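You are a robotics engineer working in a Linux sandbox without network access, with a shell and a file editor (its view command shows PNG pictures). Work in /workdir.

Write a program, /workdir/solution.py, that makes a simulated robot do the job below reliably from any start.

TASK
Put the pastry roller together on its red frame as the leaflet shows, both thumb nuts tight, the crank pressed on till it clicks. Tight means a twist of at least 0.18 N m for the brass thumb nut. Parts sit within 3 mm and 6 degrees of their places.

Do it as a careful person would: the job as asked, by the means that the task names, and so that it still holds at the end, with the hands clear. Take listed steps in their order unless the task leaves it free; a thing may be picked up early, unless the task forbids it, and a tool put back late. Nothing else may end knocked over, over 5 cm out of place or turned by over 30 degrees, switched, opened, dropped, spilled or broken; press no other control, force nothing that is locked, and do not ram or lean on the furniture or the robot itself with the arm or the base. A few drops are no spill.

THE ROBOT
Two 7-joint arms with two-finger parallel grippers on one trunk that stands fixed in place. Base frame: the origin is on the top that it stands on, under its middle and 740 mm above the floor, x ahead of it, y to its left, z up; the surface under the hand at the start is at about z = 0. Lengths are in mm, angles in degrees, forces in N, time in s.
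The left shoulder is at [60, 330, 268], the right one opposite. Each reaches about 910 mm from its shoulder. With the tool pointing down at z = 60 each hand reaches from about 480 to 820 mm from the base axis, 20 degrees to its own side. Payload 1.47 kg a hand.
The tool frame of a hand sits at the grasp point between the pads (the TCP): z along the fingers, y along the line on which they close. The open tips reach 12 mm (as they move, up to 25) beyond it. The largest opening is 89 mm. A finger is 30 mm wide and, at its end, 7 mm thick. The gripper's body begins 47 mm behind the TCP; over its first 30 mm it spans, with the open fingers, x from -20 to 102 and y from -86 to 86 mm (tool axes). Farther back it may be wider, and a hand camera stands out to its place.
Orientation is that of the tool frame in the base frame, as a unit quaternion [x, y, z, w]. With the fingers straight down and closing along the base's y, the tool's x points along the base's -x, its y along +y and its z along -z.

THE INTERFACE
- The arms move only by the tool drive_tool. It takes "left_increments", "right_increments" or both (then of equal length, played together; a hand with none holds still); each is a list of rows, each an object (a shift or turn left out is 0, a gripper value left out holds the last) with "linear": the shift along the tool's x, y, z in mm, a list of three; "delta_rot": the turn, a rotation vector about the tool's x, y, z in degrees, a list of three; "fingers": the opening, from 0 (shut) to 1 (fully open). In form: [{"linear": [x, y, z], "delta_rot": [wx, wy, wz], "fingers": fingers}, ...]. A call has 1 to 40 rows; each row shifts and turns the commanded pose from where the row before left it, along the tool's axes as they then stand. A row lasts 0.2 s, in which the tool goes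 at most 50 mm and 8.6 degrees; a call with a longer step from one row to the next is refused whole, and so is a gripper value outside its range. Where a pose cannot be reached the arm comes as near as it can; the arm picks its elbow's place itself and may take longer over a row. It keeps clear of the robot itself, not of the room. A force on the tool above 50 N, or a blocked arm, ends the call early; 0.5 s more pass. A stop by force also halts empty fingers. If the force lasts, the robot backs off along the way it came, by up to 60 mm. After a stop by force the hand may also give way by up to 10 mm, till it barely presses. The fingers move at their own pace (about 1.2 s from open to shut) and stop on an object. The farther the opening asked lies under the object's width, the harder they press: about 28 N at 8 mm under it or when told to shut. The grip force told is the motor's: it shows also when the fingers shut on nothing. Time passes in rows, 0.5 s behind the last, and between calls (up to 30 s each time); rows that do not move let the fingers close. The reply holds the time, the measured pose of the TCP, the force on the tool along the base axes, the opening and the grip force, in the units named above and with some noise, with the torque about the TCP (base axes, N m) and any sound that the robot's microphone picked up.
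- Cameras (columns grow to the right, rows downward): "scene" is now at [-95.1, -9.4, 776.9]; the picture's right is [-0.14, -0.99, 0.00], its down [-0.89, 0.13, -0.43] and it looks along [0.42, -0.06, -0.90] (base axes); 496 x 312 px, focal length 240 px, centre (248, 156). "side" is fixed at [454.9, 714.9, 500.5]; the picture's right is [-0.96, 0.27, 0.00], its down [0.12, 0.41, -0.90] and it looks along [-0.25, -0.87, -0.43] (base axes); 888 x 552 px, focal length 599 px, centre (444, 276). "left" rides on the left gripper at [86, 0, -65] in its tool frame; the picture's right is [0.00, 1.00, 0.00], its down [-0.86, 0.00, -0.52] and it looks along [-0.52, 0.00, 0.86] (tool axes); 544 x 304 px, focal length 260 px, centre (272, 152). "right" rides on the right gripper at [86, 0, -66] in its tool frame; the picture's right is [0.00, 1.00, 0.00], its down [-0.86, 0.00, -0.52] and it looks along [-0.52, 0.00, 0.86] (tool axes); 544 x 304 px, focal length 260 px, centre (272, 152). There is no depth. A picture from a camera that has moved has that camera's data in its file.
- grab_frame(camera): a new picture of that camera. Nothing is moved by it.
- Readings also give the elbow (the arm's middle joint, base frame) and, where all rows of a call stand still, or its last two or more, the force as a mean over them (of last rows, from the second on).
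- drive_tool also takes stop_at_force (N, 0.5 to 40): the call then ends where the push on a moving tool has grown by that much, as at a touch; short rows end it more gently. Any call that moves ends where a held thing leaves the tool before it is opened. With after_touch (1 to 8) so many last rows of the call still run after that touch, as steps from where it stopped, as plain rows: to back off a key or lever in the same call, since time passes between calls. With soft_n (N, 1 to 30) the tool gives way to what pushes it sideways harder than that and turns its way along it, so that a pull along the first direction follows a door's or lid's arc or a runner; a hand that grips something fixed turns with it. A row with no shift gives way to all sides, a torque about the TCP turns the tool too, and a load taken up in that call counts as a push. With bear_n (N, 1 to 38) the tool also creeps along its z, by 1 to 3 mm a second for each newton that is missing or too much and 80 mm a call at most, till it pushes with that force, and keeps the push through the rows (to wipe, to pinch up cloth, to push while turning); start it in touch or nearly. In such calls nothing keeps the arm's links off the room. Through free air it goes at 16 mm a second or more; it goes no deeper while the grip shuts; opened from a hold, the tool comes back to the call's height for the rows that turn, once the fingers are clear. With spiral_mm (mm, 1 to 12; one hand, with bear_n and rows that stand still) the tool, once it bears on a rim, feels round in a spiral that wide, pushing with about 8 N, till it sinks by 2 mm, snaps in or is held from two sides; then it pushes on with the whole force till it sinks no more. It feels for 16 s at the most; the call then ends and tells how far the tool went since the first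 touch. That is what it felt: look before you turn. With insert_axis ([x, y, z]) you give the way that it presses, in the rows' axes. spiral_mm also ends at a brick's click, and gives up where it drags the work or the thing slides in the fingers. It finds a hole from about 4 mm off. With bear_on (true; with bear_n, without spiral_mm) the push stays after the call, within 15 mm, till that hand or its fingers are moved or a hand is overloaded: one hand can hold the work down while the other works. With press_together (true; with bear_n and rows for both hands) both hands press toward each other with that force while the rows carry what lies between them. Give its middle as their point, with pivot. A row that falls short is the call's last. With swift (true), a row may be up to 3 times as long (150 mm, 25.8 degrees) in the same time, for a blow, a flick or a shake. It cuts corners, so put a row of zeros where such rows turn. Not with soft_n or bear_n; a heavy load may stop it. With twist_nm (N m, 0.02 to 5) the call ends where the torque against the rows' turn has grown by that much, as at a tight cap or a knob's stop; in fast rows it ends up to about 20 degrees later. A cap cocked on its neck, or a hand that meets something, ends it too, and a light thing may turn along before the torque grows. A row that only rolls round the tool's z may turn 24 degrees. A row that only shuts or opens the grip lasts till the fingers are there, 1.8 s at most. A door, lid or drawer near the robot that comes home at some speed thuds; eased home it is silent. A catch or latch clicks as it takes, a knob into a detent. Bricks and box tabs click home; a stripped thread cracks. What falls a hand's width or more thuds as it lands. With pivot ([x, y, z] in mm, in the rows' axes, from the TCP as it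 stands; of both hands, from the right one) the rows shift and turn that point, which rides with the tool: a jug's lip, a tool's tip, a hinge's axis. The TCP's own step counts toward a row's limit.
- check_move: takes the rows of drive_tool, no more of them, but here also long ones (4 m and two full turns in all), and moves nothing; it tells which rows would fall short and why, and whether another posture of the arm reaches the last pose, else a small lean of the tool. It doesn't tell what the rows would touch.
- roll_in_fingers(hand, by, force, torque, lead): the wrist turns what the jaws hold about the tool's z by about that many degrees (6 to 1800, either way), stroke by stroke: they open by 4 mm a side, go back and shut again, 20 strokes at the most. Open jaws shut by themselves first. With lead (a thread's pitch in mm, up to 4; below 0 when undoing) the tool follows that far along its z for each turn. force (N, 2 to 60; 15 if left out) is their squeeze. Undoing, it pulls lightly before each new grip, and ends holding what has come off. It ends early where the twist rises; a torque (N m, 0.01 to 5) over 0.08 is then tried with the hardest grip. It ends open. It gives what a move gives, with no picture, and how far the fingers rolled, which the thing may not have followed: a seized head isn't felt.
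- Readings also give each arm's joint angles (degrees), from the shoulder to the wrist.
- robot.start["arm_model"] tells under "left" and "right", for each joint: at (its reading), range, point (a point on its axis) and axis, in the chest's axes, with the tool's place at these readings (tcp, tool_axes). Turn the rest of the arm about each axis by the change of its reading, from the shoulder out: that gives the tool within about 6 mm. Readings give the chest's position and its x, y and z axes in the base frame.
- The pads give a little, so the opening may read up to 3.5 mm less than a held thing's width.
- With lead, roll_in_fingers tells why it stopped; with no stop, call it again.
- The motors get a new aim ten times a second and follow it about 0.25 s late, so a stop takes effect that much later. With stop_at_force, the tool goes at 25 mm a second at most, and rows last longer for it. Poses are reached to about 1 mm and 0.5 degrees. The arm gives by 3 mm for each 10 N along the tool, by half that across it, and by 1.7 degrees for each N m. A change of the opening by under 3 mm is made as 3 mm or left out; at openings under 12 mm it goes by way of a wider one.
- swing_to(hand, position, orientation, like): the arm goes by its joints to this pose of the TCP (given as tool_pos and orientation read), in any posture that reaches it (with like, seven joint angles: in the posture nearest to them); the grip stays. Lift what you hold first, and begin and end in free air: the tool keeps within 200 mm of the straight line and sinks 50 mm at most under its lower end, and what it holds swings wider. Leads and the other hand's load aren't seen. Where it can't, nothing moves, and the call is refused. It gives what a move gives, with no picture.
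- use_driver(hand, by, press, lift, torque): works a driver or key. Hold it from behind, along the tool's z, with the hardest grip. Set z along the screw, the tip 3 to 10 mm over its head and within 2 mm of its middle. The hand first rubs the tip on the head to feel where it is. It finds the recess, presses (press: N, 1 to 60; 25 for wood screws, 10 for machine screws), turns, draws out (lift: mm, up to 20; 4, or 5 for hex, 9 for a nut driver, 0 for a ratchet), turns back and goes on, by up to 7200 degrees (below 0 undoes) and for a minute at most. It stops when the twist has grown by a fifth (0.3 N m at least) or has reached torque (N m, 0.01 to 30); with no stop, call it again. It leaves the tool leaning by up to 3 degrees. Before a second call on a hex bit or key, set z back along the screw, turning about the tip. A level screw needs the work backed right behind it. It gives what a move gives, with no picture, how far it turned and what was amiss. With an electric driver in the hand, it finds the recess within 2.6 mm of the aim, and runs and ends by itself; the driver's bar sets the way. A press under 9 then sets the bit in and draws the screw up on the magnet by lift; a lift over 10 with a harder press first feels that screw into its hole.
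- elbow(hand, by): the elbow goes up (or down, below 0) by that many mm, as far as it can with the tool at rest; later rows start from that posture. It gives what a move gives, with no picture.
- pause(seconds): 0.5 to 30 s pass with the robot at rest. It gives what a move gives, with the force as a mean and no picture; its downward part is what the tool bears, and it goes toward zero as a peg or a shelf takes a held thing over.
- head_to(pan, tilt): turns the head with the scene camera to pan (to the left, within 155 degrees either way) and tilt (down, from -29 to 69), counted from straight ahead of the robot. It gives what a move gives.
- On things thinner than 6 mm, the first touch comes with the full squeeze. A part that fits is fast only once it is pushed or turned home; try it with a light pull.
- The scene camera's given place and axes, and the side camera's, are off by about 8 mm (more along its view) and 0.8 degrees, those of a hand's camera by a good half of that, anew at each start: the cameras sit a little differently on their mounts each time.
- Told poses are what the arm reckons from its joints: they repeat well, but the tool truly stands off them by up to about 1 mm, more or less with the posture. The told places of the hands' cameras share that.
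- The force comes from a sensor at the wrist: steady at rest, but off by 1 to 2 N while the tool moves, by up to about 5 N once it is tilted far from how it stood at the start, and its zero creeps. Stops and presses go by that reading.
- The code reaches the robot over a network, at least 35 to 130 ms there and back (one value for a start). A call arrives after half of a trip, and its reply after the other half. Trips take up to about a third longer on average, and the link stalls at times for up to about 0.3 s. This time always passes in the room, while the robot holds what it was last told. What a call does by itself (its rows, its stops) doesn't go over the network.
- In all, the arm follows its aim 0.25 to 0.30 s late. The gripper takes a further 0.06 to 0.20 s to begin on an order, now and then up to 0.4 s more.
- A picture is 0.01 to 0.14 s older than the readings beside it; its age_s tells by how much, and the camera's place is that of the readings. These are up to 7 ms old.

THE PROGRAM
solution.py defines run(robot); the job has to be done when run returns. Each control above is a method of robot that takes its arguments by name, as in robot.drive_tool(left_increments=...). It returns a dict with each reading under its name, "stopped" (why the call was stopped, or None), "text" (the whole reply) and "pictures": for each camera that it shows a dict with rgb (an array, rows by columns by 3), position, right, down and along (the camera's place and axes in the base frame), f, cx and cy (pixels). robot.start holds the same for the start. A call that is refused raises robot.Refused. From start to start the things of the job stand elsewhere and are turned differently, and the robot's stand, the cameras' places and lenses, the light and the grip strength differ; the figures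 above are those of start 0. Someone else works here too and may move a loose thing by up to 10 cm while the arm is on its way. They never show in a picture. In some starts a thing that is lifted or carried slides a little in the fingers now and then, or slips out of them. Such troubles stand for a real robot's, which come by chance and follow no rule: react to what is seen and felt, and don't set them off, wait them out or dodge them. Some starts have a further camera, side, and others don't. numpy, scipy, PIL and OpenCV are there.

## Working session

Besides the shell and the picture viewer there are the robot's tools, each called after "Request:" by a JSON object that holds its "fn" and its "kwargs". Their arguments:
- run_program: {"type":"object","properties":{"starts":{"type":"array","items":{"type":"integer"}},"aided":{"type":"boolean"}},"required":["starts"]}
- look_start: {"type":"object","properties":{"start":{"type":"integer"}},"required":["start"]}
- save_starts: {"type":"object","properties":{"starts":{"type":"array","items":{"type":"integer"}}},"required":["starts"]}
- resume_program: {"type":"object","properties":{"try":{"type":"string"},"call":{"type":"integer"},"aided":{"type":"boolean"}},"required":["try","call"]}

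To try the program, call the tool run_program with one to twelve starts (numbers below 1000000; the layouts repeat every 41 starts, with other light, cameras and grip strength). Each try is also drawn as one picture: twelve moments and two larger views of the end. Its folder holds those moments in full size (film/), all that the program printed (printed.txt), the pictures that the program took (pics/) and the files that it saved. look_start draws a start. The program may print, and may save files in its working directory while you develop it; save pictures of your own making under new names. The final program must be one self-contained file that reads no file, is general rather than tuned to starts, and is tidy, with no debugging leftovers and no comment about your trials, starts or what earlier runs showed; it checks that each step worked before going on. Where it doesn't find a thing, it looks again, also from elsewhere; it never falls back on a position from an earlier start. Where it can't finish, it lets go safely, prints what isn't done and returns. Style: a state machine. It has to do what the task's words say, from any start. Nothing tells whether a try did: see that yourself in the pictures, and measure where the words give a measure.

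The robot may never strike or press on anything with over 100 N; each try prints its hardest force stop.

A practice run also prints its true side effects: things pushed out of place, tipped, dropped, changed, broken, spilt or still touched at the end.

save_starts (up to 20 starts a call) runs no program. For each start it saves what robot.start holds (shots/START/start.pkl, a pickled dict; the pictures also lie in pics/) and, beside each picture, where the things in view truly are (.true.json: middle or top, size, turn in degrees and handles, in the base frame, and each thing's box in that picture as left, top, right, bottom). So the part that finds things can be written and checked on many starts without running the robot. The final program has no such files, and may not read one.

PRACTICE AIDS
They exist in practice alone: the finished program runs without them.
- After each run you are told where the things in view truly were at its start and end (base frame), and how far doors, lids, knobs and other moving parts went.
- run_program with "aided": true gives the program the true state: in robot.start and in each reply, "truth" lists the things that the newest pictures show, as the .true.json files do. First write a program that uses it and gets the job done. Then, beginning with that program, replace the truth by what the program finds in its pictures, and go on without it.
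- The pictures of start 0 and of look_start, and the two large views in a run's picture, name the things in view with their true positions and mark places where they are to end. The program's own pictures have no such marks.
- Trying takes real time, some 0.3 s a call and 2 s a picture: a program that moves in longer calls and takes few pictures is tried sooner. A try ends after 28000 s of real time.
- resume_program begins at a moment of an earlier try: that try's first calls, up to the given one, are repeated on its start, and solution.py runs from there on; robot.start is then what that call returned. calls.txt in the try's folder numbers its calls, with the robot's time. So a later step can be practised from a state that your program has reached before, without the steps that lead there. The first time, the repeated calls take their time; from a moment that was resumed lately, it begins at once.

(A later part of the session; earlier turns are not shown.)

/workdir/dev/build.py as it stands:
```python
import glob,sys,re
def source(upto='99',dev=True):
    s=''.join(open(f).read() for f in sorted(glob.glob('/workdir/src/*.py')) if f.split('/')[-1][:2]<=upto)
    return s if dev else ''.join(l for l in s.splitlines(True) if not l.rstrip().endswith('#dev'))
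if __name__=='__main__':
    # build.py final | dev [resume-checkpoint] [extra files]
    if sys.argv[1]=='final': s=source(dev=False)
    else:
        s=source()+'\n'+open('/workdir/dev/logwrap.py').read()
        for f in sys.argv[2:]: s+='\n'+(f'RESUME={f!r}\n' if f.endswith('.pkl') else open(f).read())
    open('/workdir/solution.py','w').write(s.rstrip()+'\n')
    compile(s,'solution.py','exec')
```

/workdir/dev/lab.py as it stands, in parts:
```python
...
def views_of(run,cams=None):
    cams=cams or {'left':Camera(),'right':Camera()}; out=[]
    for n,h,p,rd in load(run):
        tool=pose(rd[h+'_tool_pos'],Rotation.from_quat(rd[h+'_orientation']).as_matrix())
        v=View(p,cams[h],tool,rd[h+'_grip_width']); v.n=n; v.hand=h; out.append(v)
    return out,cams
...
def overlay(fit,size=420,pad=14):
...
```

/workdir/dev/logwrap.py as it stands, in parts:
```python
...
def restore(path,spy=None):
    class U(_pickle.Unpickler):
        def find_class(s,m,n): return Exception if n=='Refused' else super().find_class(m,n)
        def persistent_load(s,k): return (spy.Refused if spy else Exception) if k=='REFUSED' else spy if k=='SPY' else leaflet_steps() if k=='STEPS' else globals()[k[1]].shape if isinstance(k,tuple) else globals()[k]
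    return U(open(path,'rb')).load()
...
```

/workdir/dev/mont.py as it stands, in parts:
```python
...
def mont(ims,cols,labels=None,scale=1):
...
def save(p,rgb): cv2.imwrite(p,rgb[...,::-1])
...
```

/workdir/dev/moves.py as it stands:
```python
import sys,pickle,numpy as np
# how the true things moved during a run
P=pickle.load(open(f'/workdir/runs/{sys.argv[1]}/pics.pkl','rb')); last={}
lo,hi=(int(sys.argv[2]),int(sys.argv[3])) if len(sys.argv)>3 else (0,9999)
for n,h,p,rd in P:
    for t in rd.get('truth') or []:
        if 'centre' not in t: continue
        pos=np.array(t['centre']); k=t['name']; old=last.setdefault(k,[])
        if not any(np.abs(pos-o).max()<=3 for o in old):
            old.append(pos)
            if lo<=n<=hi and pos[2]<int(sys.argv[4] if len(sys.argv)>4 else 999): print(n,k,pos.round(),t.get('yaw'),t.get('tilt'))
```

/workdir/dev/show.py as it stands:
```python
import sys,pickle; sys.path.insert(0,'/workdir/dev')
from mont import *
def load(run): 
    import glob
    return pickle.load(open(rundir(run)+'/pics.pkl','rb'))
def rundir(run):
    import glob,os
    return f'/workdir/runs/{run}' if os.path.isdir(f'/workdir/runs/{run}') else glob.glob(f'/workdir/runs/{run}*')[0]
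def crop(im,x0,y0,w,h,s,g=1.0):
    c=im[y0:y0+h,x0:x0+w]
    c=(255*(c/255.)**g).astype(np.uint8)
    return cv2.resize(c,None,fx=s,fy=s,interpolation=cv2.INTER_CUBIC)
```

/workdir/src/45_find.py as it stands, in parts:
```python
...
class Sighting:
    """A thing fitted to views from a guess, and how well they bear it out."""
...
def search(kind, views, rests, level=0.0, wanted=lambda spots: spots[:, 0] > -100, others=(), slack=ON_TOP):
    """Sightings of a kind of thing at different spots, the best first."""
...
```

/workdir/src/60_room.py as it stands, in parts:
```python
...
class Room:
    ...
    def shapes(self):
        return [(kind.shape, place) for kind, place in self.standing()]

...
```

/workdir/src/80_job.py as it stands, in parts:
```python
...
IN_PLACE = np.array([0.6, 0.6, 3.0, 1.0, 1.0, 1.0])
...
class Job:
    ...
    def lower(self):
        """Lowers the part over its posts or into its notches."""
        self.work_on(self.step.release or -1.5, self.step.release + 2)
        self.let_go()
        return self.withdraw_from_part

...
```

```bash
cd /workdir; for d in runs/027* runs/028* runs/029*; do awk -v d=$(basename $d) '/==/{st=$4" "$5" "$6" "$7} /SLID/{print d, st, prev} {prev=$0}' $d/out.txt; done | sed 's/  */ /g' | cut -c1-170; echo; for d in runs/027* runs/028* runs/029*; do awk -v d=$(basename $d) '/==/{st=$4" "$5" "$6" "$7} /on frame/{if (st ~ /inspect.*roller/) print d, st, $0}' $d/out.txt; done | sed 's/  */ /g' | cut -c1-170
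```

```text
027_start2 grasp (right thumb nut) [403] load 25.7 [0.52 0.7 0.7 ] [0.03 1.79 3.99] [0.03 1.79 3.99]
027_start3 grasp (lower right block) [87] load 14.1 [0.69 0.72 0.72] [-0.64 1.03 -1.35] [-0.64 1.03 -1.35]
027_start3 offer (wooden roller) [123] load 35.5 [0.5 0.54 0.54] [-0.57 1.04 -1.53] [-0.57 1.04 -1.53]
027_start3 offer (right spacer) [226] load 14.1 [0.78 0.78 0.78] [-0.53 1.05 -1.26] [-0.53 1.05 -1.26]
027_start3 grasp (white roller) [329] load 35.5 [0.45 0.51 0.51] [-1.48 0.11 -1.37] [-1.48 0.11 -1.37]
027_start3 grasp (left thumb nut) [409] load 26.0 [0.62 0.67 0.67] [-1.9 1.21 2.27] [-1.9 1.21 2.27]
027_start3 grasp (right thumb nut) [501] load 25.6 [0.68 0.69 0.69] [ 0.89 -1.02 -1.91] [ 0.89 -1.02 -1.91]
027_start3 offer (right thumb nut) [551] load 25.3 [0.62 0.64 0.64] [-1.33 1.07 2.37] [-1.33 1.07 2.37]
027_start5 offer (lower left block) [61] load 14.0 [0.75 0.77 0.77] [ 0.01 2.89 -1.19] [ 0.01 2.89 -1.19]
027_start5 offer (wooden roller) [151] load 35.1 [0.57 0.59 0.59] [0.21 0.2 1.74] [0.21 0.2 1.74]
027_start5 offer (white roller) [332] load 35.5 [0.62 0.65 0.65] [0.07 1.27 1.51] [0.07 1.27 1.51]
027_start5 offer (bridge) [393] load 21.8 [0.42 0.54 0.54] [0.1 4.46 0.36] [0.1 4.46 0.36]
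027_start5 offer (left thumb nut) [421] load 25.7 [0.73 0.73 0.73] [-1.57 1.36 0.15] [-1.57 1.36 0.15]
027_start5 grasp (right thumb nut) [476] load 25.4 [0.72 0.76 0.76] [-1.75 1.73 -0.59] [-1.75 1.73 -0.59]
027_start5 grasp (chute) [510] load 3.9 [0.68 0.78 0.78] [-0.93 1.76 0.22] [-0.93 1.76 0.22]
027_start7 grasp (wooden roller) [119] load 35.5 [0.39 0.46 0.46] [-1.66 0.75 -1.4 ] [-1.66 0.75 -1.4 ]
027_start7 offer (white roller) [370] load 35.5 [0.47 0.46 0.49] [-1.31 -0.41 -1.56] [-1.07 -1.1 -0.01]
027_start7 grasp (right thumb nut) [493] load 26.0 [0.61 0.61 0.61] [-1.5 1.43 0.64] [-1.5 1.43 0.64]
028_start11 grasp (lower right block) [119] load 13.9 [0.57 0.51 0.62] [-0.07 0.19 -0.39] [-1.03 1.37 -1.82]
028_start11 grasp (right spacer) [245] load 54.8 [0.61 0.81 0.81] [ 1.96 -2.15 -1.09] [ 1.96 -2.15 -1.09]
028_start11 set_down (right spacer) [248] load 54.8 [0.58 0.67 0.67] [-1.29 1.83 1.56] [-1.29 1.83 1.56]
028_start14 grasp (lower right block) [128] load 14.8 [0.81 0.87 0.87] [0.55 0.92 2.16] [0.55 0.92 2.16]
028_start14 grasp (upper right block) [361] load 54.8 [0.65 0.66 0.66] [-1.13 0.83 1.81] [-1.13 0.83 1.81]
028_start14 set_down (upper right block) [452] load 54.8 [0.33 0.71 0.71] [1.81 0.13 1.19] [1.81 0.13 1.19]
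029_start15 grasp (left thumb nut) [719] load 25.6 [0.6 0.77 0.77] [ 0.92 -1.62 0.58] [ 0.92 -1.62 0.58]
029_start20 offer (lower left block) [106] load 14.1 [0.69 0.71 0.71] [ 0.05 0.52 -1.79] [ 0.05 0.52 -1.79]
029_start20 grasp (lower right block) [166] load 54.7 [0.61 0.67 0.67] [ 1.09 -1.48 -0.07] [ 1.09 -1.48 -0.07]
029_start21 recover (wooden roller) [323] load 35.1 [0.38 0.43 0.43] [ 0.08 -1.03 -5.53] [ -0.33 -0.3 -11.16]
029_start23 grasp (upper right block) [366] load 14.0 [0.56 0.52 0.58] [-0.14 0.33 -0.59] [-0.89 1.04 -0.96]
029_start23 offer (left thumb nut) [583] load 25.2 [0.56 0.5 0.63] [-0.12 -0.29 4.81] [-3.16 2.96 -2.19]
029_start24 set_down (right thumb nut) [508] load 25.6 [0.63 0.65 0.65] [-0.75 1.2 3.32] [-0.75 1.2 3.32]
029_start24 offer (chute) [608] load 4.0 [0.47 0.39 0.5 ] [-0. 0.03 0.01] [ 1.02 -0.17 74.28]
029_start24 offer (chute) [660] load 4.0 [0.46 0.38 0.49] [ 0.07 0.52 -0.06] [ 1.35 0.25 74.03]

027_start2 inspect (wooden roller) [134] on frame -0.49 [-0.49 -0.35 -0.5 0.03 0. -0.3 ] [0.85 0.91 0.65 0.9 0.72]
027_start2 inspect (white roller) [327] on frame 0.27 [-0.49 1.04 0.27 0.27 -0. -0.25] [0.93 0.94 0.87 0.9 0.98]
027_start3 inspect (wooden roller) [134] on frame 2.07 [-0.06 0.98 1.97 0.64 0. 0.3 ] [0.65 0.77 0.15 0.92 0.53]
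027_start3 inspect (white roller) [344] on frame 2.77 [ 0.81 -1.44 2.77 -1.59 -0. -0.39] [0.63 0.75 0.18 0.9 0.99]
027_start5 inspect (wooden roller) [163] on frame 1.29 [-0.1 0.35 1.31 -0.1 -0. 0.39] [0.81 0.87 0.59 0.93 0.6 ]
027_start5 inspect (white roller) [344] on frame 0.08 [ 0.05 0.82 0.08 -0.56 -0. 0.01] [0.87 0.9 0.74 0.9 0.97]
027_start7 inspect (wooden roller) [135] on frame 4.19 [-1.21 -0.29 4.12 0.43 -0. -0.23] [0.73 0.75 0.63 0.92 0.72]
027_start7 inspect (wooden roller) [143] on frame 2.92 [ 0.43 1.31 -7.06 -0.07 0. -0.15] [0.65 0.83 0.24 0.86 0.32]
027_start7 inspect (white roller) [381] on frame 5.4 [ 0.54 0.11 0.4 -0.54 0. -0.32] [0.59 0.7 0.14 0.97 0.96]
027_start7 inspect (white roller) [389] on frame 2.52 [ 1.14 1.05 2.52 0.6 -0. -0.25] [0.66 0.77 0.22 0.91 0.99]
028_start11 inspect (wooden roller) [164] on frame 1.92 [-1.71 0.03 2.08 -0.96 0. 0.28] [0.7 0.79 0.33 0.87 0.73]
028_start11 inspect (white roller) [500] on frame 2.25 [ 0.8 0.82 2.25 1.71 -0.01 0.21] [0.7 0.79 0.32 0.91 0.97]
028_start12 inspect (wooden roller) [194] on frame 0.51 [0.36 0.03 0.45 0.33 0. 0.12] [0.8 0.84 0.63 0.94 0.59]
028_start14 inspect (wooden roller) [201] on frame -0.51 [-0.6 -0.58 -0.51 -0.01 -0. -0.04] [0.87 0.9 0.76 0.89 0.71]
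028_start14 inspect (white roller) [597] on frame 0.12 [0.69 0.44 0.12 0.45 0. 0.21] [0.91 0.92 0.86 0.91 0.98]
029_start15 inspect (wooden roller) [254] on frame -0.94 [ 0.45 0.06 -1.13 1.12 -0. -0.37] [0.83 0.86 0.73 0.92 0.69]
029_start15 inspect (white roller) [641] on frame 0.6 [-0.69 0.86 0.6 -0.08 0. -0.05] [0.86 0.9 0.68 0.91 0.97]
029_start17 inspect (wooden roller) [140] on frame 23.45 [ 0.42 0.25 -1.54 -0.09 0. 0.85] [0.45 0.49 0.25 0.69 0.5 ]
029_start17 inspect (wooden roller) [148] on frame 5.64 [ 2.31 0.22 1.15 -3.09 -0.01 -0.2 ] [0.29 0.34 0.52 0.85 0.14]
029_start17 inspect (wooden roller) [158] on frame -1.52 [ 1.24 0.39 -1.44 -0.52 -0. -0.48] [0.4 0.38 0.51 0.64 0.5 ]
029_start17 inspect (wooden roller) [166] on frame 8.27 [ 1.93 0.45 -1.4 -2. -0. -0.29] [0.31 0.36 0.41 0.87 0.2 ]
029_start17 inspect (wooden roller) [189] on frame 0.75 [ 3.45 -0.94 0.62 0.78 -0. 1.39] [0.58 0.65 0.33 0.88 0.44]
029_start19 inspect (wooden roller) [224] on frame -0.02 [ 0.22 0.17 -0.01 -0.09 -0. 0.28] [0.84 0.91 0.6 0.92 0.7 ]
029_start20 inspect (wooden roller) [253] on frame -0.2 [-0.09 0.14 -0.17 -0.18 0. -0.09] [0.87 0.87 0.84 0.92 0.57]
029_start21 inspect (wooden roller) [364] on frame 0.57 [-0.37 -0.87 0.81 -1.41 0. 0.27] [0.61 0.73 0.15 0.98 0.73]
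029_start23 inspect (wooden roller) [152] on frame 0.75 [-0.29 -0.25 0.64 0.68 0. -0.24] [0.9 0.95 0.81 0.88 0.41]
029_start23 inspect (white roller) [502] on frame 0.44 [-0.17 0.29 0.44 0.59 0. 0.13] [0.86 0.86 0.86 0.95 0.97]
029_start24 inspect (wooden roller) [191] on frame 0.6 [0.51 0.36 0.53 0.42 0. 0.17] [0.81 0.84 0.66 0.96 0.51]
029_start24 inspect (white roller) [391] on frame 0.66 [0.29 0.9 0.66 0.63 0. 0.44] [0.89 0.93 0.75 0.9 0.99]
```

```bash
cd /workdir; ls runs/027_start7/cp | grep -A1 inspect | sed -n 7,9p;  cat > /tmp/t1.py <<'E'
exec(open('/workdir/dev/lab.py').read())
import glob
class S: n=0
SPY=S()
ims=[]
for run,cp,ns in (('027_start7','0134',[135]),('027_start7','0134',None),('027_start7','0380',[381]),('027_start3','0343',[344]),('029_start21','0363',[364])):
    job=restore(glob.glob(f'/workdir/runs/{run}/cp/{cp}_inspect*')[0])
    V,_=views_of(run,{h:a.camera for h,a in job.arms.items()})
    vs=[v for v in V if (v.n in ns if ns else 136<=v.n<=143)]
    step,room=job.step,job.room
    for slack in (IN_PLACE,np.array([.1,.1,.1,.05,.05,.05])):
        s=Sighting(step.kind,room.frame@step.place,vs,slack,room.shapes())
        print(run,[v.n for v in vs],s.fit.moved,s.likeness,s.fit.support,s.fit.detail)
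        ims+=overlay(s.fit,520)[:1]
save('/workdir/pics/a.png',mont(ims,4))
E
python3 /tmp/t1.py
```

```text
0134_inspect.pkl
0143_choose.pkl
--Traceback (most recent call last):
  File "/tmp/t1.py", line 10, in <module>
    step,room=job.step,job.room
              ^^^^^^^^
  File "SRC", line 1422, in step
AttributeError: 'Job' object has no attribute 'errand'
```

View /workdir/pics/a.png

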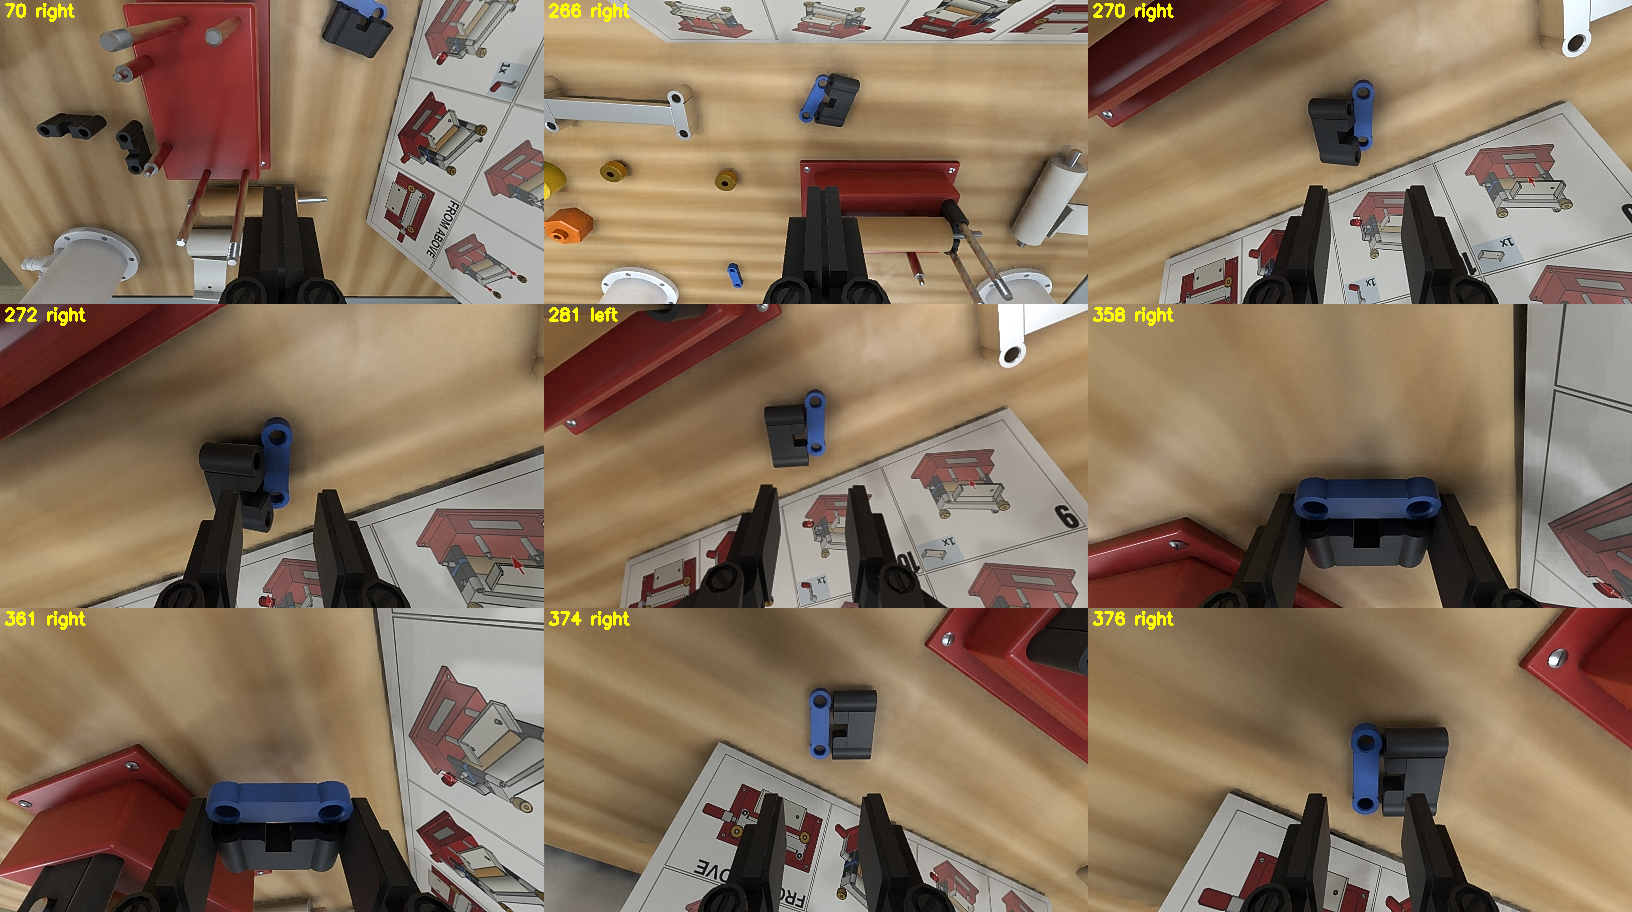

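```bash
cd /workdir; sed -i 's/^    step,room=job.step,job.room/    job.errand=None; step,room=job.step,job.room/' /tmp/t1.py; ls runs/027_start7/cp runs/027_start3/cp runs/029_start21/cp | grep "03[468]._inspect"; python3 /tmp/t1.py
```

```text
0343_inspect.pkl
0349_inspect.pkl
0380_inspect.pkl
0363_inspect.pkl
027_start7 [135] [-1.21 -0.29  4.12  0.43 -0.   -0.23] 0.725662812314736 0.7489297420756639 0.6325950932710241
027_start7 [135] [-0.21  0.02  0.01 -0.    0.   -0.02] 0.336816790716433 0.30180846992432736 0.47685007388485534
027_start7 [139, 143] [ 0.41  1.3   2.84 -0.02  0.   -0.17] 0.6446523692373 0.8263413599252741 0.24075186234316442
027_start7 [139, 143] [ 0.01  0.17  0.05  0.   -0.   -0.04] 0.3690068870025463 0.486264020387504 0.14309114670386844
027_start7 [381] [ 0.65  0.97  3.07  2.15 -0.01 -0.16] 0.5817552132055465 0.682736888815343 0.17782851076636041
027_start7 [381] [ 0.11 -0.01 -0.02  0.   -0.   -0.01] 0.4280953953291993 0.48874453564398657 0.18549883407005036
027_start3 [344] [ 0.81 -1.44  2.77 -1.59 -0.   -0.39] 0.6330592917367233 0.7462859102634607 0.18015281762977362
027_start3 [344] [ 0.15 -0.02 -0.02 -0.01 -0.   -0.02] 0.38136969939414567 0.44172274952955 0.13995749885252812
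029_start21 [364] [-0.37 -0.87  0.81 -1.41  0.    0.27] 0.6148250575150691 0.731285198744889 0.14898449259578944
029_start21 [364] [-0.06 -0.12 -0.01 -0.01  0.    0.01] 0.45583786217885347 0.5510567506016695 0.07496230848758949
```

View /workdir/pics/a.png

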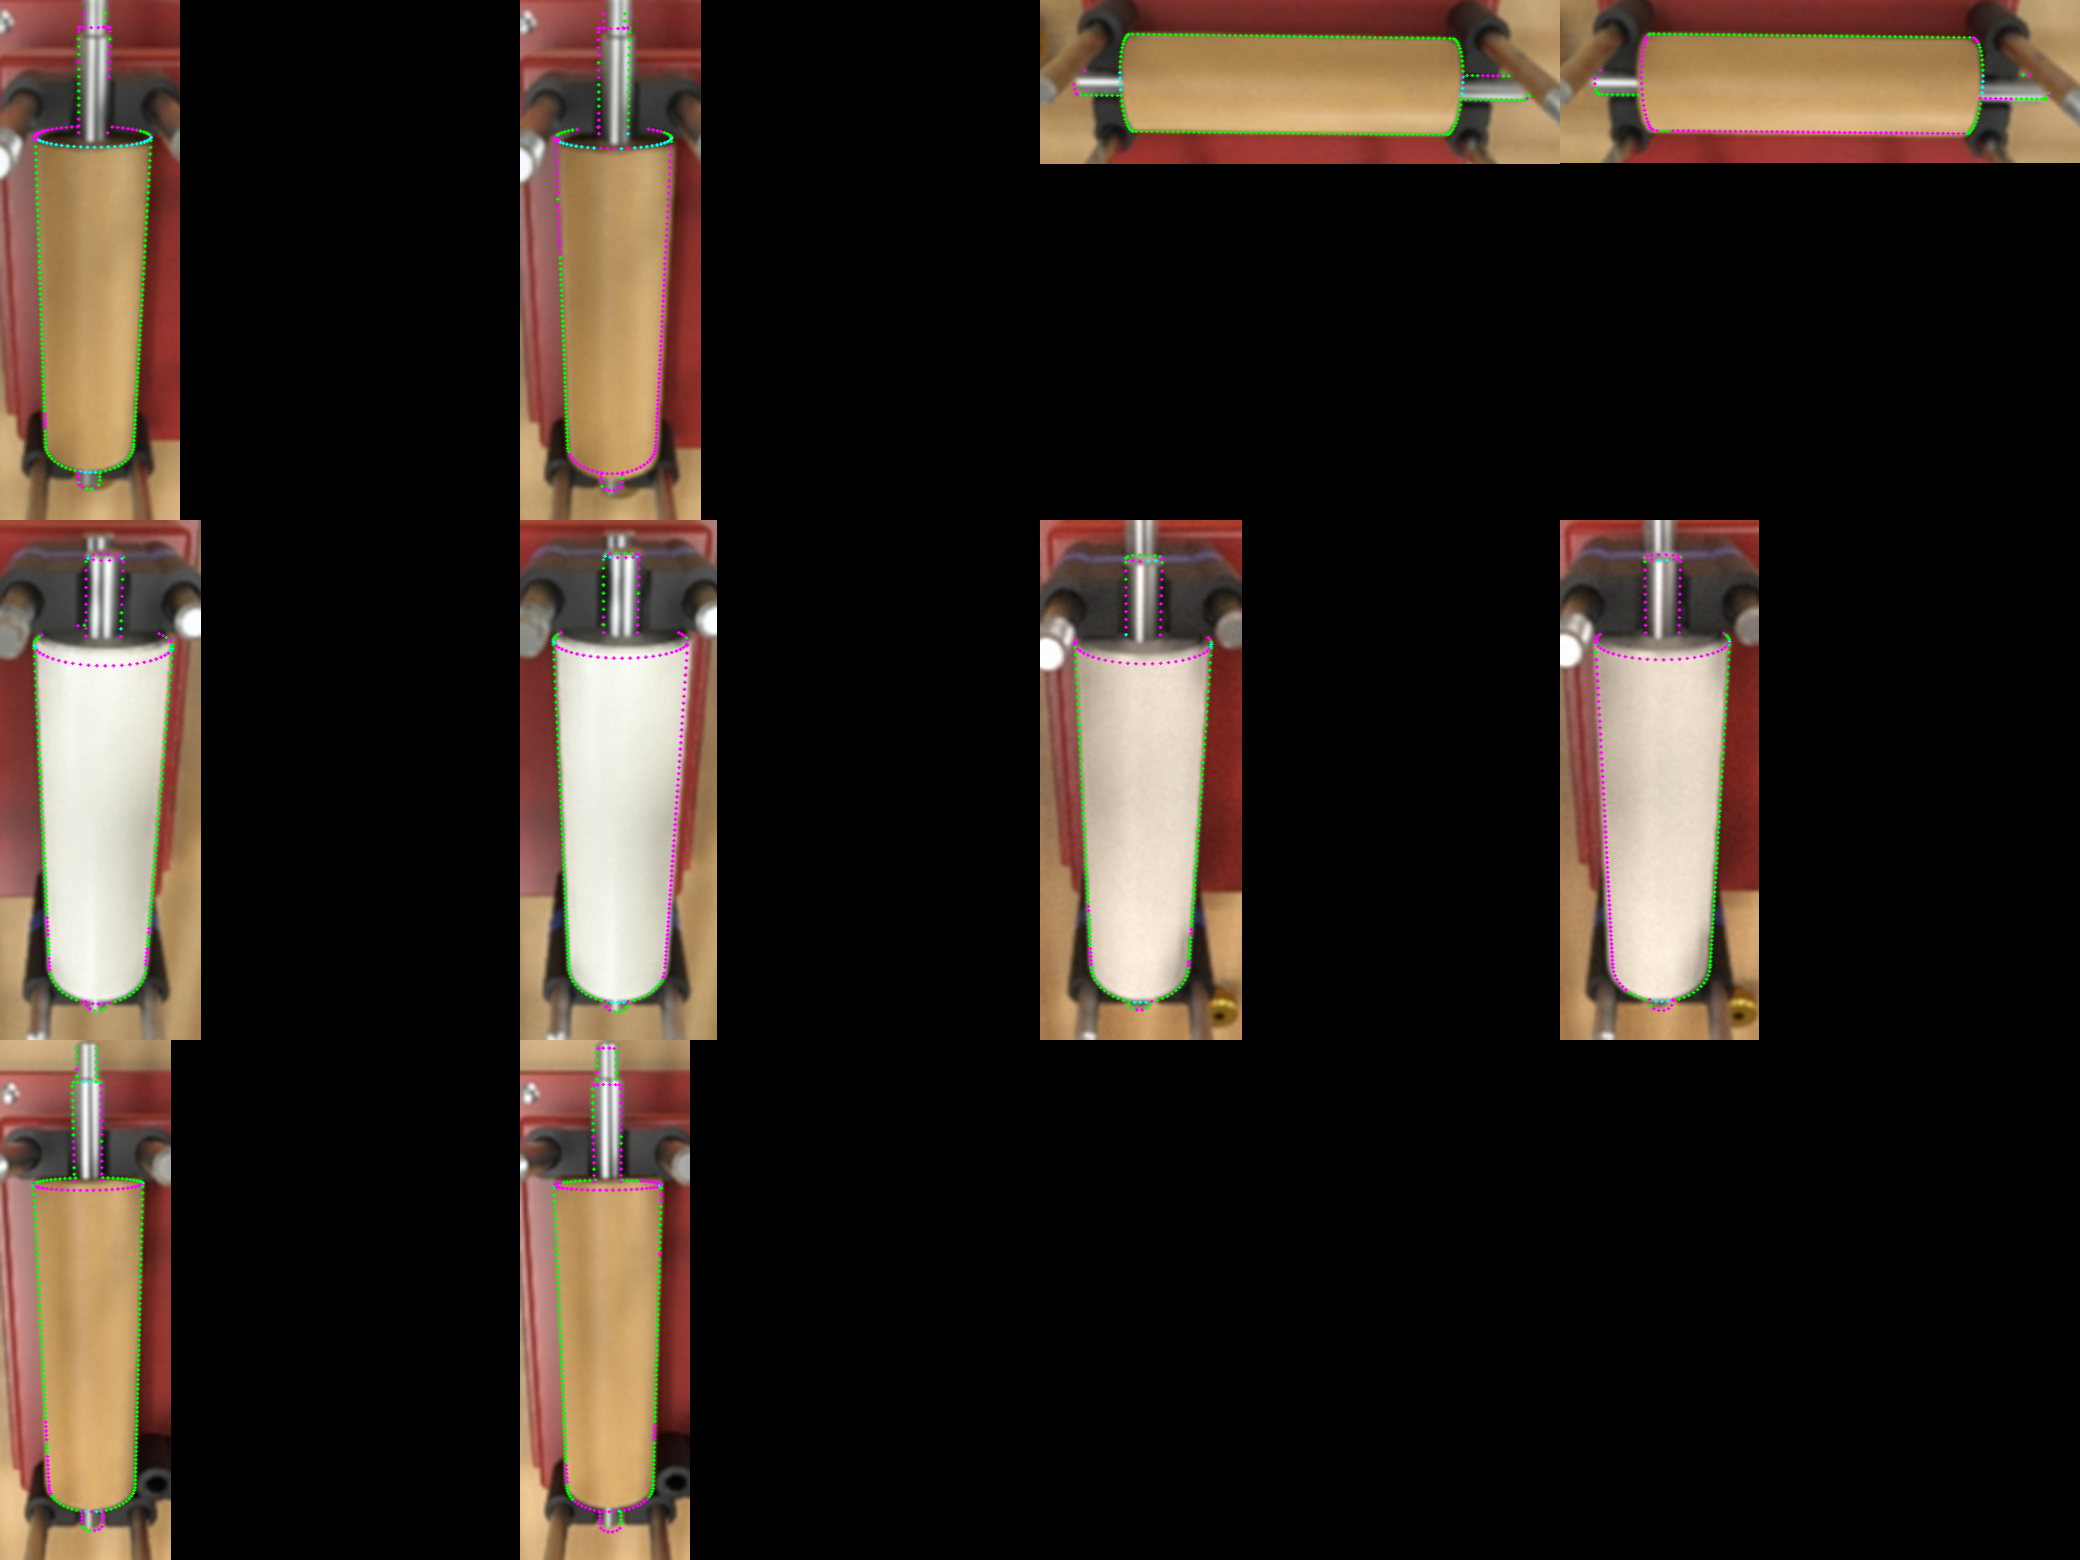

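```bash
cd /workdir; for r in 027_start7 027_start3 027_start2 027_start5 028_start11 029_start21; do grep -h " frame \[" runs/$r/out.txt | sed 's/  */ /g'; python3 dev/moves.py $r | grep -i "roller \[\|base\|frame" | grep -v "spacer" | awk '{print}' | grep " \(7[89]\|8[01]\|11[789]\)\.\]"; done; python3 - <<'E'
import pickle
P=pickle.load(open('/workdir/runs/027_start7/pics.pkl','rb'))
for n,h,p,rd in P:
    if n in (135,139,143,381):
        print(n,h,[(t['name'],t.get('centre'),t.get('tilt')) for t in rd['truth'] if 'roller' in t['name'] or 'block' in t['name']])
E
```

```text
 [42] frame [339.97 -59.95 -0. ] -0.14 0.68 [-2.57 -3.99 -2.61 -0.02 -0.35 -0.17] [-3.51 1.4 -2.39 -0.2 0.31 -0.11]
135 wooden drive roller [340. -69.  80.] 180.0 90
381 white top roller [341. -60. 118.] 0.0 90
 [44] frame [ 340.1 -359.63 -0. ] 0.11 0.82 [-0.19 -3.57 9.37 0.38 -0.18 -0.52] [-3.85 -4.44 -8.23 0.02 0.02 -0.01]
134 wooden drive roller [ 340. -368.   80.] 180.0 90
344 white top roller [ 341. -360.  118.] -165.0 90
 [46] frame [ 340.64 -260.53 0. ] -0.09 0.8 [-0.87 -5.7 12.44 -0.22 -0.41 0.13] [ 2.63 -0.28 4.34 -0.46 0.17 -0.21]
134 wooden drive roller [ 340. -270.   80.] 180.0 90
327 white top roller [ 340. -260.  118.] 0.0 90
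 [43] frame [ 339.37 -110.31 0. ] 0.05 0.84 [ 2.55 2.24 8.58 0.13 0.18 -0.1 ] [ 4.18 -0.22 7.15 -0.17 0.06 0.14]
153 wooden drive roller [ 341. -120.  119.] 0.0 90
163 wooden drive roller [ 341. -117.   80.] 0.0 90
344 white top roller [ 340. -111.  118.] 0.0 90
 [45] frame [ 339.8 -260.17 -0. ] -0.29 0.69 [-4.56 3.71 5.8 -0.32 -0.44 -0.37] [ 2.63 0.21 1.2 -0.51 -0.11 0.03]
164 wooden drive roller [ 339. -269.   80.] -180.0 90
500 white top roller [ 340. -260.  118.] 0.0 90
 [42] frame [339.94 -60.15 -0. ] -0.02 0.83 [-3.84 1.46 1.7 -0.03 -0.07 0.01] [ 1.77 0.89 5.03 -0.12 -0.21 -0.06]
364 wooden drive roller [340. -71.  80.] -178.0 90
135 right [('bearing block', [340.0, -130.0, 70.0], 0), ('bearing block', [153.0, 188.0, 15.0], 0), ('roller spacer', [433.0, -147.0, 5.0], 0), ('bearing block', [213.0, -82.0, 15.0], 0), ('bearing block', [341.0, 10.0, 70.0], 0), ('roller spacer', [543.0, 197.0, 5.0], 0), ('wooden drive roller', [340.0, -69.0, 80.0], 90), ('white top roller', [399.0, -302.0, 18.0], 90), ('roller bridge', [463.0, 150.0, 12.0], 0), ('roller crank', [491.0, -388.0, 10.0], 90), ('pastry roller leaflet', [624.0, -74.0, 133.0], 0)]
139 right [('bearing block', [340.0, -130.0, 70.0], 0), ('bearing block', [153.0, 188.0, 15.0], 0), ('roller spacer', [433.0, -147.0, 5.0], 0), ('bearing block', [213.0, -82.0, 15.0], 0), ('bearing block', [341.0, 10.0, 70.0], 0), ('roller spacer', [543.0, 197.0, 5.0], 0), ('wooden drive roller', [340.0, -69.0, 80.0], 90), ('white top roller', [399.0, -302.0, 18.0], 90), ('roller bridge', [463.0, 150.0, 12.0], 0), ('roller crank', [491.0, -388.0, 10.0], 90), ('pastry roller leaflet', [624.0, -74.0, 133.0], 0)]
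143 right [('bearing block', [340.0, -130.0, 70.0], 0), ('bearing block', [153.0, 188.0, 15.0], 0), ('roller spacer', [433.0, -147.0, 5.0], 0), ('bearing block', [213.0, -82.0, 15.0], 0), ('bearing block', [341.0, 10.0, 70.0], 0), ('roller spacer', [543.0, 197.0, 5.0], 0), ('wooden drive roller', [340.0, -69.0, 80.0], 90), ('white top roller', [399.0, -302.0, 18.0], 90), ('roller bridge', [463.0, 150.0, 12.0], 0), ('roller crank', [491.0, -388.0, 10.0], 90), ('pastry roller leaflet', [624.0, -74.0, 133.0], 0)]
381 right [('bearing block', [340.0, -130.0, 70.0], 0), ('bearing block', [340.0, -130.0, 109.0], 0), ('roller spacer', [340.0, -130.0, 89.0], 0), ('bearing block', [340.0, 10.0, 109.0], 0), ('bearing block', [341.0, 10.0, 70.0], 0), ('roller spacer', [340.0, 10.0, 89.0], 0), ('wooden drive roller', [340.0, -69.0, 79.0], 90), ('white top roller', [341.0, -60.0, 118.0], 90), ('roller bridge', [463.0, 150.0, 12.0], 0), ('roller crank', [491.0, -388.0, 10.0], 90), ('pastry roller leaflet', [624.0, -74.0, 133.0], 0)]
```

```bash
cd /workdir; for d in runs/027* runs/028* runs/029*; do awk -v d=$(basename $d) '/== grasp/{sl=""} /==/{st=$4" "$5" "$6" "$7} /SLID/{split(prev,a,"["); sl=sl" ["a[5]} / feel /{f=f" "$0} /== withdraw_from|== tighten|== recover/{ if (f!="" || sl!="") print d, st, "SLID:", sl, "FEEL:", f; f=""; sl=""} {prev=$0}' $d/out.txt; done | sed 's/  */ /g; s/withdraw_from_part/w/; s/stopped in row[^[]*//g; s/felt round[^[]*//g' | cut -c1-230
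```

```text
027_start2 w (lower right block) SLID: FEEL: [100] feel 25.5 [ -0.7 -0.1 -79.7] None
027_start3 w (lower right block) SLID: [-0.64 1.03 -1.35] FEEL: [97] feel 40.97 [ -1.7 -0.4 -63.6] None
027_start3 w (wooden roller) SLID: [-0.57 1.04 -1.53] FEEL: 
027_start3 w (right spacer) SLID: [-0.53 1.05 -1.26] FEEL: [230] feel 9.7 [ -1.2 -0.1 -65.1] None
027_start3 w (upper right block) SLID: FEEL: [285] feel -0.26 [ -0.7 0.4 -66.1] 
027_start3 w (white roller) SLID: [-1.48 0.11 -1.37] FEEL: 
027_start3 tighten (left thumb nut) SLID: [-1.9 1.21 2.27] FEEL: 
027_start3 tighten (right thumb nut) SLID: [-1.33 1.07 2.37] FEEL: [557] feel 6.42 [-0.1 -2.3 -6.1] 
027_start5 w (lower left block) SLID: [ 0.01 2.89 -1.19] FEEL: 
027_start5 w (lower right block) SLID: FEEL: [101] feel 16.32 [ -0.6 0.5 -74.8] None
027_start5 w (wooden roller) SLID: [0.21 0.2 1.74] FEEL: [157] feel 0.11 [ 0.2 1.9 -11.5] 
027_start5 w (right spacer) SLID: FEEL: [217] feel 9.07 [ -1.2 -0.9 -66. ] 
027_start5 w (upper right block) SLID: FEEL: [307] feel -0.24 [ 0.2 0.7 -52.5] 
027_start5 w (white roller) SLID: [0.07 1.27 1.51] FEEL: 
027_start5 w (bridge) SLID: [0.1 4.46 0.36] FEEL: 
027_start5 tighten (left thumb nut) SLID: [-1.57 1.36 0.15] FEEL: 
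027_start5 tighten (right thumb nut) SLID: [-1.75 1.73 -0.59] FEEL: [486] feel 6.48 [-1. -0.3 -5. ] 
027_start7 w (lower right block) SLID: FEEL: [98] feel 16.91 [ -1.4 0.1 -74.3] None
027_start7 w (wooden roller) SLID: [-1.66 0.75 -1.4 ] FEEL: 
027_start7 w (white roller) SLID: [-1.07 -1.1 -0.01] FEEL: 
027_start7 tighten (left thumb nut) SLID: FEEL: [446] feel 7.31 [-0.8 0.3 -4.7] 
027_start7 tighten (right thumb nut) SLID: [-1.5 1.43 0.64] FEEL: [503] feel 6.25 [ 0. -1.8 -6.2] 
027_start7 w (crank) SLID: FEEL: [568] feel 0.55 [ 3.4 8.7 -0.1] 
028_start11 w (lower right block) SLID: [-1.03 1.37 -1.82] FEEL: [129] feel 36.29 [ -3.6 0.7 -69. ] None
028_start11 w (right spacer) SLID: FEEL: [306] feel 9.62 [ -1.2 -0.5 -52.7] 
028_start11 w (upper left block) SLID: FEEL: [361] feel -0.22 [ -0.8 -0.4 -53.3] 
028_start11 w (upper right block) SLID: FEEL: [466] feel -0.34 [ -0.6 0.6 -66.1] 
028_start11 tighten (left thumb nut) SLID: FEEL: [552] feel 7.57 [-0.8 -0.1 -5.5] 
028_start12 w (lower right block) SLID: FEEL: [130] feel 24.96 [ -0.2 -0.3 -79.9] None
028_start14 tighten (left thumb nut) SLID: FEEL: [682] feel 7.35 [-0.2 2. -4.6] 
028_start14 w (crank) SLID: FEEL: [970] feel -1.71 [-3.5 8.1 1.3] 
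028_start9 w (lower right block) SLID: FEEL: [179] feel 25.2 [ -0.5 -0.2 -80. ] None
029_start15 w (upper right block) SLID: FEEL: [575] feel 0.16 [ -0.8 0.4 -66.1] 
029_start17 w (left spacer) SLID: FEEL: [239] feel 12.07 [ -0.4 -0.3 -63.8] 
029_start17 recover (right spacer) SLID: FEEL: [328] feel 20.64 [-0.5 -0.4 -0.4] 
029_start17 recover (right spacer) SLID: FEEL: [364] feel 19.82 [-1.1 0.7 0. ] 
029_start17 recover (right spacer) SLID: FEEL: [400] feel 20.42 [-0.9 0.3 -0.5] None
029_start17 recover (right spacer) SLID: FEEL: [438] feel 20.74 [-0.8 0.7 -0.1] 
029_start17 recover (right spacer) SLID: FEEL: [472] feel 20.5 [ 0.2 -0.2 0.1] 
029_start17 recover (right spacer) SLID: FEEL: [504] feel 20.32 [ -1.1 0.6 -54.5] [507] feel 20.42 [-0.4 0.2 0.1] 
029_start17 recover (right spacer) SLID: FEEL: [546] feel 20.99 [-0.4 0.8 -0.2] 
029_start17 recover (right spacer) SLID: FEEL: [582] feel 20.1 [-0.4 0.7 -0.1] 
029_start17 recover (right spacer) SLID: FEEL: [618] feel 21.27 [-0.2 1. -0.1] None
029_start17 recover (right spacer) SLID: FEEL: [655] feel 19.98 [-0.5 0.1 0. ] None
029_start19 w (left spacer) SLID: FEEL: [249] feel 9.61 [ -0.9 -0.9 -48.8] 
029_start19 w (right spacer) SLID: FEEL: [307] feel 11.46 [ -0.5 0.9 -50.1] 
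029_start20 w (lower left block) SLID: [ 0.05 0.52 -1.79] FEEL: [112] feel 31.82 [ -0.5 1. -74.3] None
029_start21 recover (lower left block) SLID: FEEL: [93] feel 29.95 [-1. 0. 0.1] 
029_start21 recover (lower left block) SLID: FEEL: [128] feel 29.8 [-0.3 -1.4 0. ] 
029_start21 recover (lower left block) SLID: FEEL: [162] feel 29.49 [-0.3 -0.9 0. ] 
029_start21 w (lower left block) SLID: FEEL: [196] feel 29.01 [ -0.7 -0.4 -76.7] None
029_start21 recover (wooden roller) SLID: FEEL: [319] feel 7.96 [-1.1 3.2 -3.4] [321] feel 8.82 [-1.8 -0.1 -0.6] None
029_start21 w (wooden roller) SLID: FEEL: [357] feel 18.41 [ 3.5 2.6 -4.3] None [359] feel -4.78 [ -5.2 -2. -13.7] 
029_start21 w (left spacer) SLID: FEEL: [420] feel 9.14 [ -1.2 0.7 -52.4] None
029_start23 w (left spacer) SLID: FEEL: [204] feel 9.41 [ 0.2 -0.8 -65.7] 
029_start23 w (right spacer) SLID: FEEL: [258] feel 10.18 [ -0.2 1.2 -64.6] 
029_start23 w (upper left block) SLID: FEEL: [318] feel 0.08 [ -1.4 -1. -66.1] 
029_start23 recover (upper right block) SLID: [-0.89 1.04 -0.96] FEEL: 
029_start23 w (bridge) SLID: FEEL: [528] feel -1.12 [ -0.1 1.2 -37.1] None
029_start23 tighten (left thumb nut) SLID: [-3.16 2.96 -2.19] FEEL: [587] feel 4.44 [ 2.4 -0.1 -6.4] 
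029_start23 tighten (right thumb nut) SLID: FEEL: [666] feel 7.39 [-0.1 1. -5.4] 
029_start24 w (right spacer) SLID: FEEL: [243] feel 10.62 [ -0.2 -0.4 -48. ] 
029_start24 w (bridge) SLID: FEEL: [419] feel -0.08 [ -0.5 0.7 -36.8] 
029_start24 tighten (left thumb nut) SLID: FEEL: [450] feel 7.29 [-0.4 0.3 -4.7] 
029_start24 w (chute) SLID: [ 1.02 -0.17 74.28] FEEL: [612] feel 21.99 [-11.3 3.8 -4.5] None [614] feel 14.14 [-10.4 0.4 0.2] None [616] feel 2.33 [-0.5 1.5 -6. ] [618] feel -12.36 [-0.3 3.9 -8.9] 
029_start24 w (chute) SLID: [ 1.35 0.25 74.03] FEEL: [664] feel 19.79 [-4.3 2.2 -5.8] [666] feel 8.76 [-5.9 7.2 -3.3] [668] feel -7.65 [-11.1 4.5 -9.9] 
```

```bash
cd /workdir; python3 - <<'E'
import glob,re,collections,numpy as np
S=collections.defaultdict(list)
for d in glob.glob('runs/02[789]*'):
    L=open(d+'/out.txt').read().splitlines()
    for i,l in enumerate(L):
        if 'on frame' in l and i+1<len(L) and re.search('== (choose|withdraw) ',L[i+1]):
            j=i
            while '==' not in L[j]: j-=1
            if 'inspect' not in L[j]: continue
            k=L[j].split('(')[1].split()[-1][:-1]
            v=[float(x) for x in re.findall(r'-?\d+\.\d*',l.split('on frame')[1])]
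            S[k].append(v)
np.set_printoptions(precision=2,suppress=True,linewidth=160)
for k,v in S.items():
    v=np.array(v); print(k,len(v),'short',v[:,0].min(),v[:,0].max(),'|moved| max',np.abs(v[:,1:7]).max(0),'2nd',np.sort(np.abs(v[:,1]))[-2],'lik',np.sort(v[:,7])[:4])
E
for r in 029_start16 029_start19 029_start21 029_start15 029_start23; do python3 dev/moves.py $r | grep "roller \[" | grep -v spacer | head -8; echo; done
```

```text
block 51 short -2.1 1.73 |moved| max [1.25 0.78 2.11 1.17 0.81 0.94] 2nd 0.8 lik [0.53 0.73 0.73 0.73]
roller 23 short -0.94 2.92 |moved| max [3.45 1.44 7.06 1.71 0.01 1.39] 2nd 1.71 lik [0.58 0.61 0.63 0.65]
spacer 23 short -0.51 2.89 |moved| max [1.49 0.69 3.71 0.48 0.43 0.95] 2nd 1.14 lik [0.67 0.67 0.7  0.71]
bridge 9 short -0.94 0.59 |moved| max [0.77 0.73 0.94 0.62 0.56 0.48] 2nd 0.54 lik [0.76 0.78 0.8  0.81]
nut 17 short -1.88 -0.53 |moved| max [1.09 0.92 5.53 0.55 0.53 0.  ] 2nd 0.82 lik [0.66 0.67 0.68 0.72]
chute 8 short -0.6 1.59 |moved| max [0.96 1.31 1.59 1.54 1.67 1.19] 2nd 0.85 lik [0.69 0.76 0.81 0.81]
crank 6 short -1.9 -0.59 |moved| max [0.36 1.73 2.48 1.74 1.69 0.72] 2nd 0.16 lik [0.58 0.87 0.87 0.89]
4 wooden drive roller [ 360. -215.   18.] -74.0 90
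4 white top roller [ 348. -310.   18.] -87.0 90
178 wooden drive roller [ 360. -215.   70.] -74.0 90
184 wooden drive roller [ 370. -272.   18.] 91.0 90

4 wooden drive roller [ 392. -322.   18.] -91.0 90
4 white top roller [ 358. -393.   18.] -77.0 90
180 wooden drive roller [ 391. -321.   70.] -90.0 90
186 wooden drive roller [ 388. -324.   18.] -88.0 90
213 wooden drive roller [ 339. -170.  150.] -180.0 90
215 wooden drive roller [ 340. -170.  121.] -179.0 90
224 wooden drive roller [ 340. -169.   80.] -180.0 90

4 wooden drive roller [ 364. -203.   18.] -84.0 90
4 white top roller [ 383. -289.   18.] -103.0 90
281 wooden drive roller [ 364. -203.   70.] -84.0 90
287 wooden drive roller [ 359. -196.   18.] -90.0 90
309 wooden drive roller [ 359. -195.   70.] -90.0 90
313 wooden drive roller [339. -69. 150.] -179.0 90
315 wooden drive roller [340. -69. 120.] -179.0 90
323 wooden drive roller [338. -65. 139.] -154.0 100

4 wooden drive roller [ 373. -200.   18.] -89.0 90
4 white top roller [ 372. -293.   18.] -104.0 90
183 wooden drive roller [ 373. -199.   69.] -88.0 90
189 wooden drive roller [ 407. -242.   18.] -84.0 90
239 wooden drive roller [ 407. -243.   71.] -84.0 90
243 wooden drive roller [340. -70. 151.] -105.0 90
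245 wooden drive roller [340. -70. 120.] -106.0 90
254 wooden drive roller [341. -70.  80.] 67.0 90

4 wooden drive roller [ 326. -199.   18.] -83.0 90
4 white top roller [ 323. -275.   18.] -88.0 90
107 wooden drive roller [ 262. -197.   18.] -83.0 90
134 wooden drive roller [ 261. -197.   69.] -83.0 90
142 wooden drive roller [289. -70.  80.] -180.0 90
456 white top roller [ 323. -275.   70.] -88.0 90
462 white top roller [ 301. -266.   18.] -88.0 90
487 white top roller [ 301. -266.   70.] -88.0 90
```

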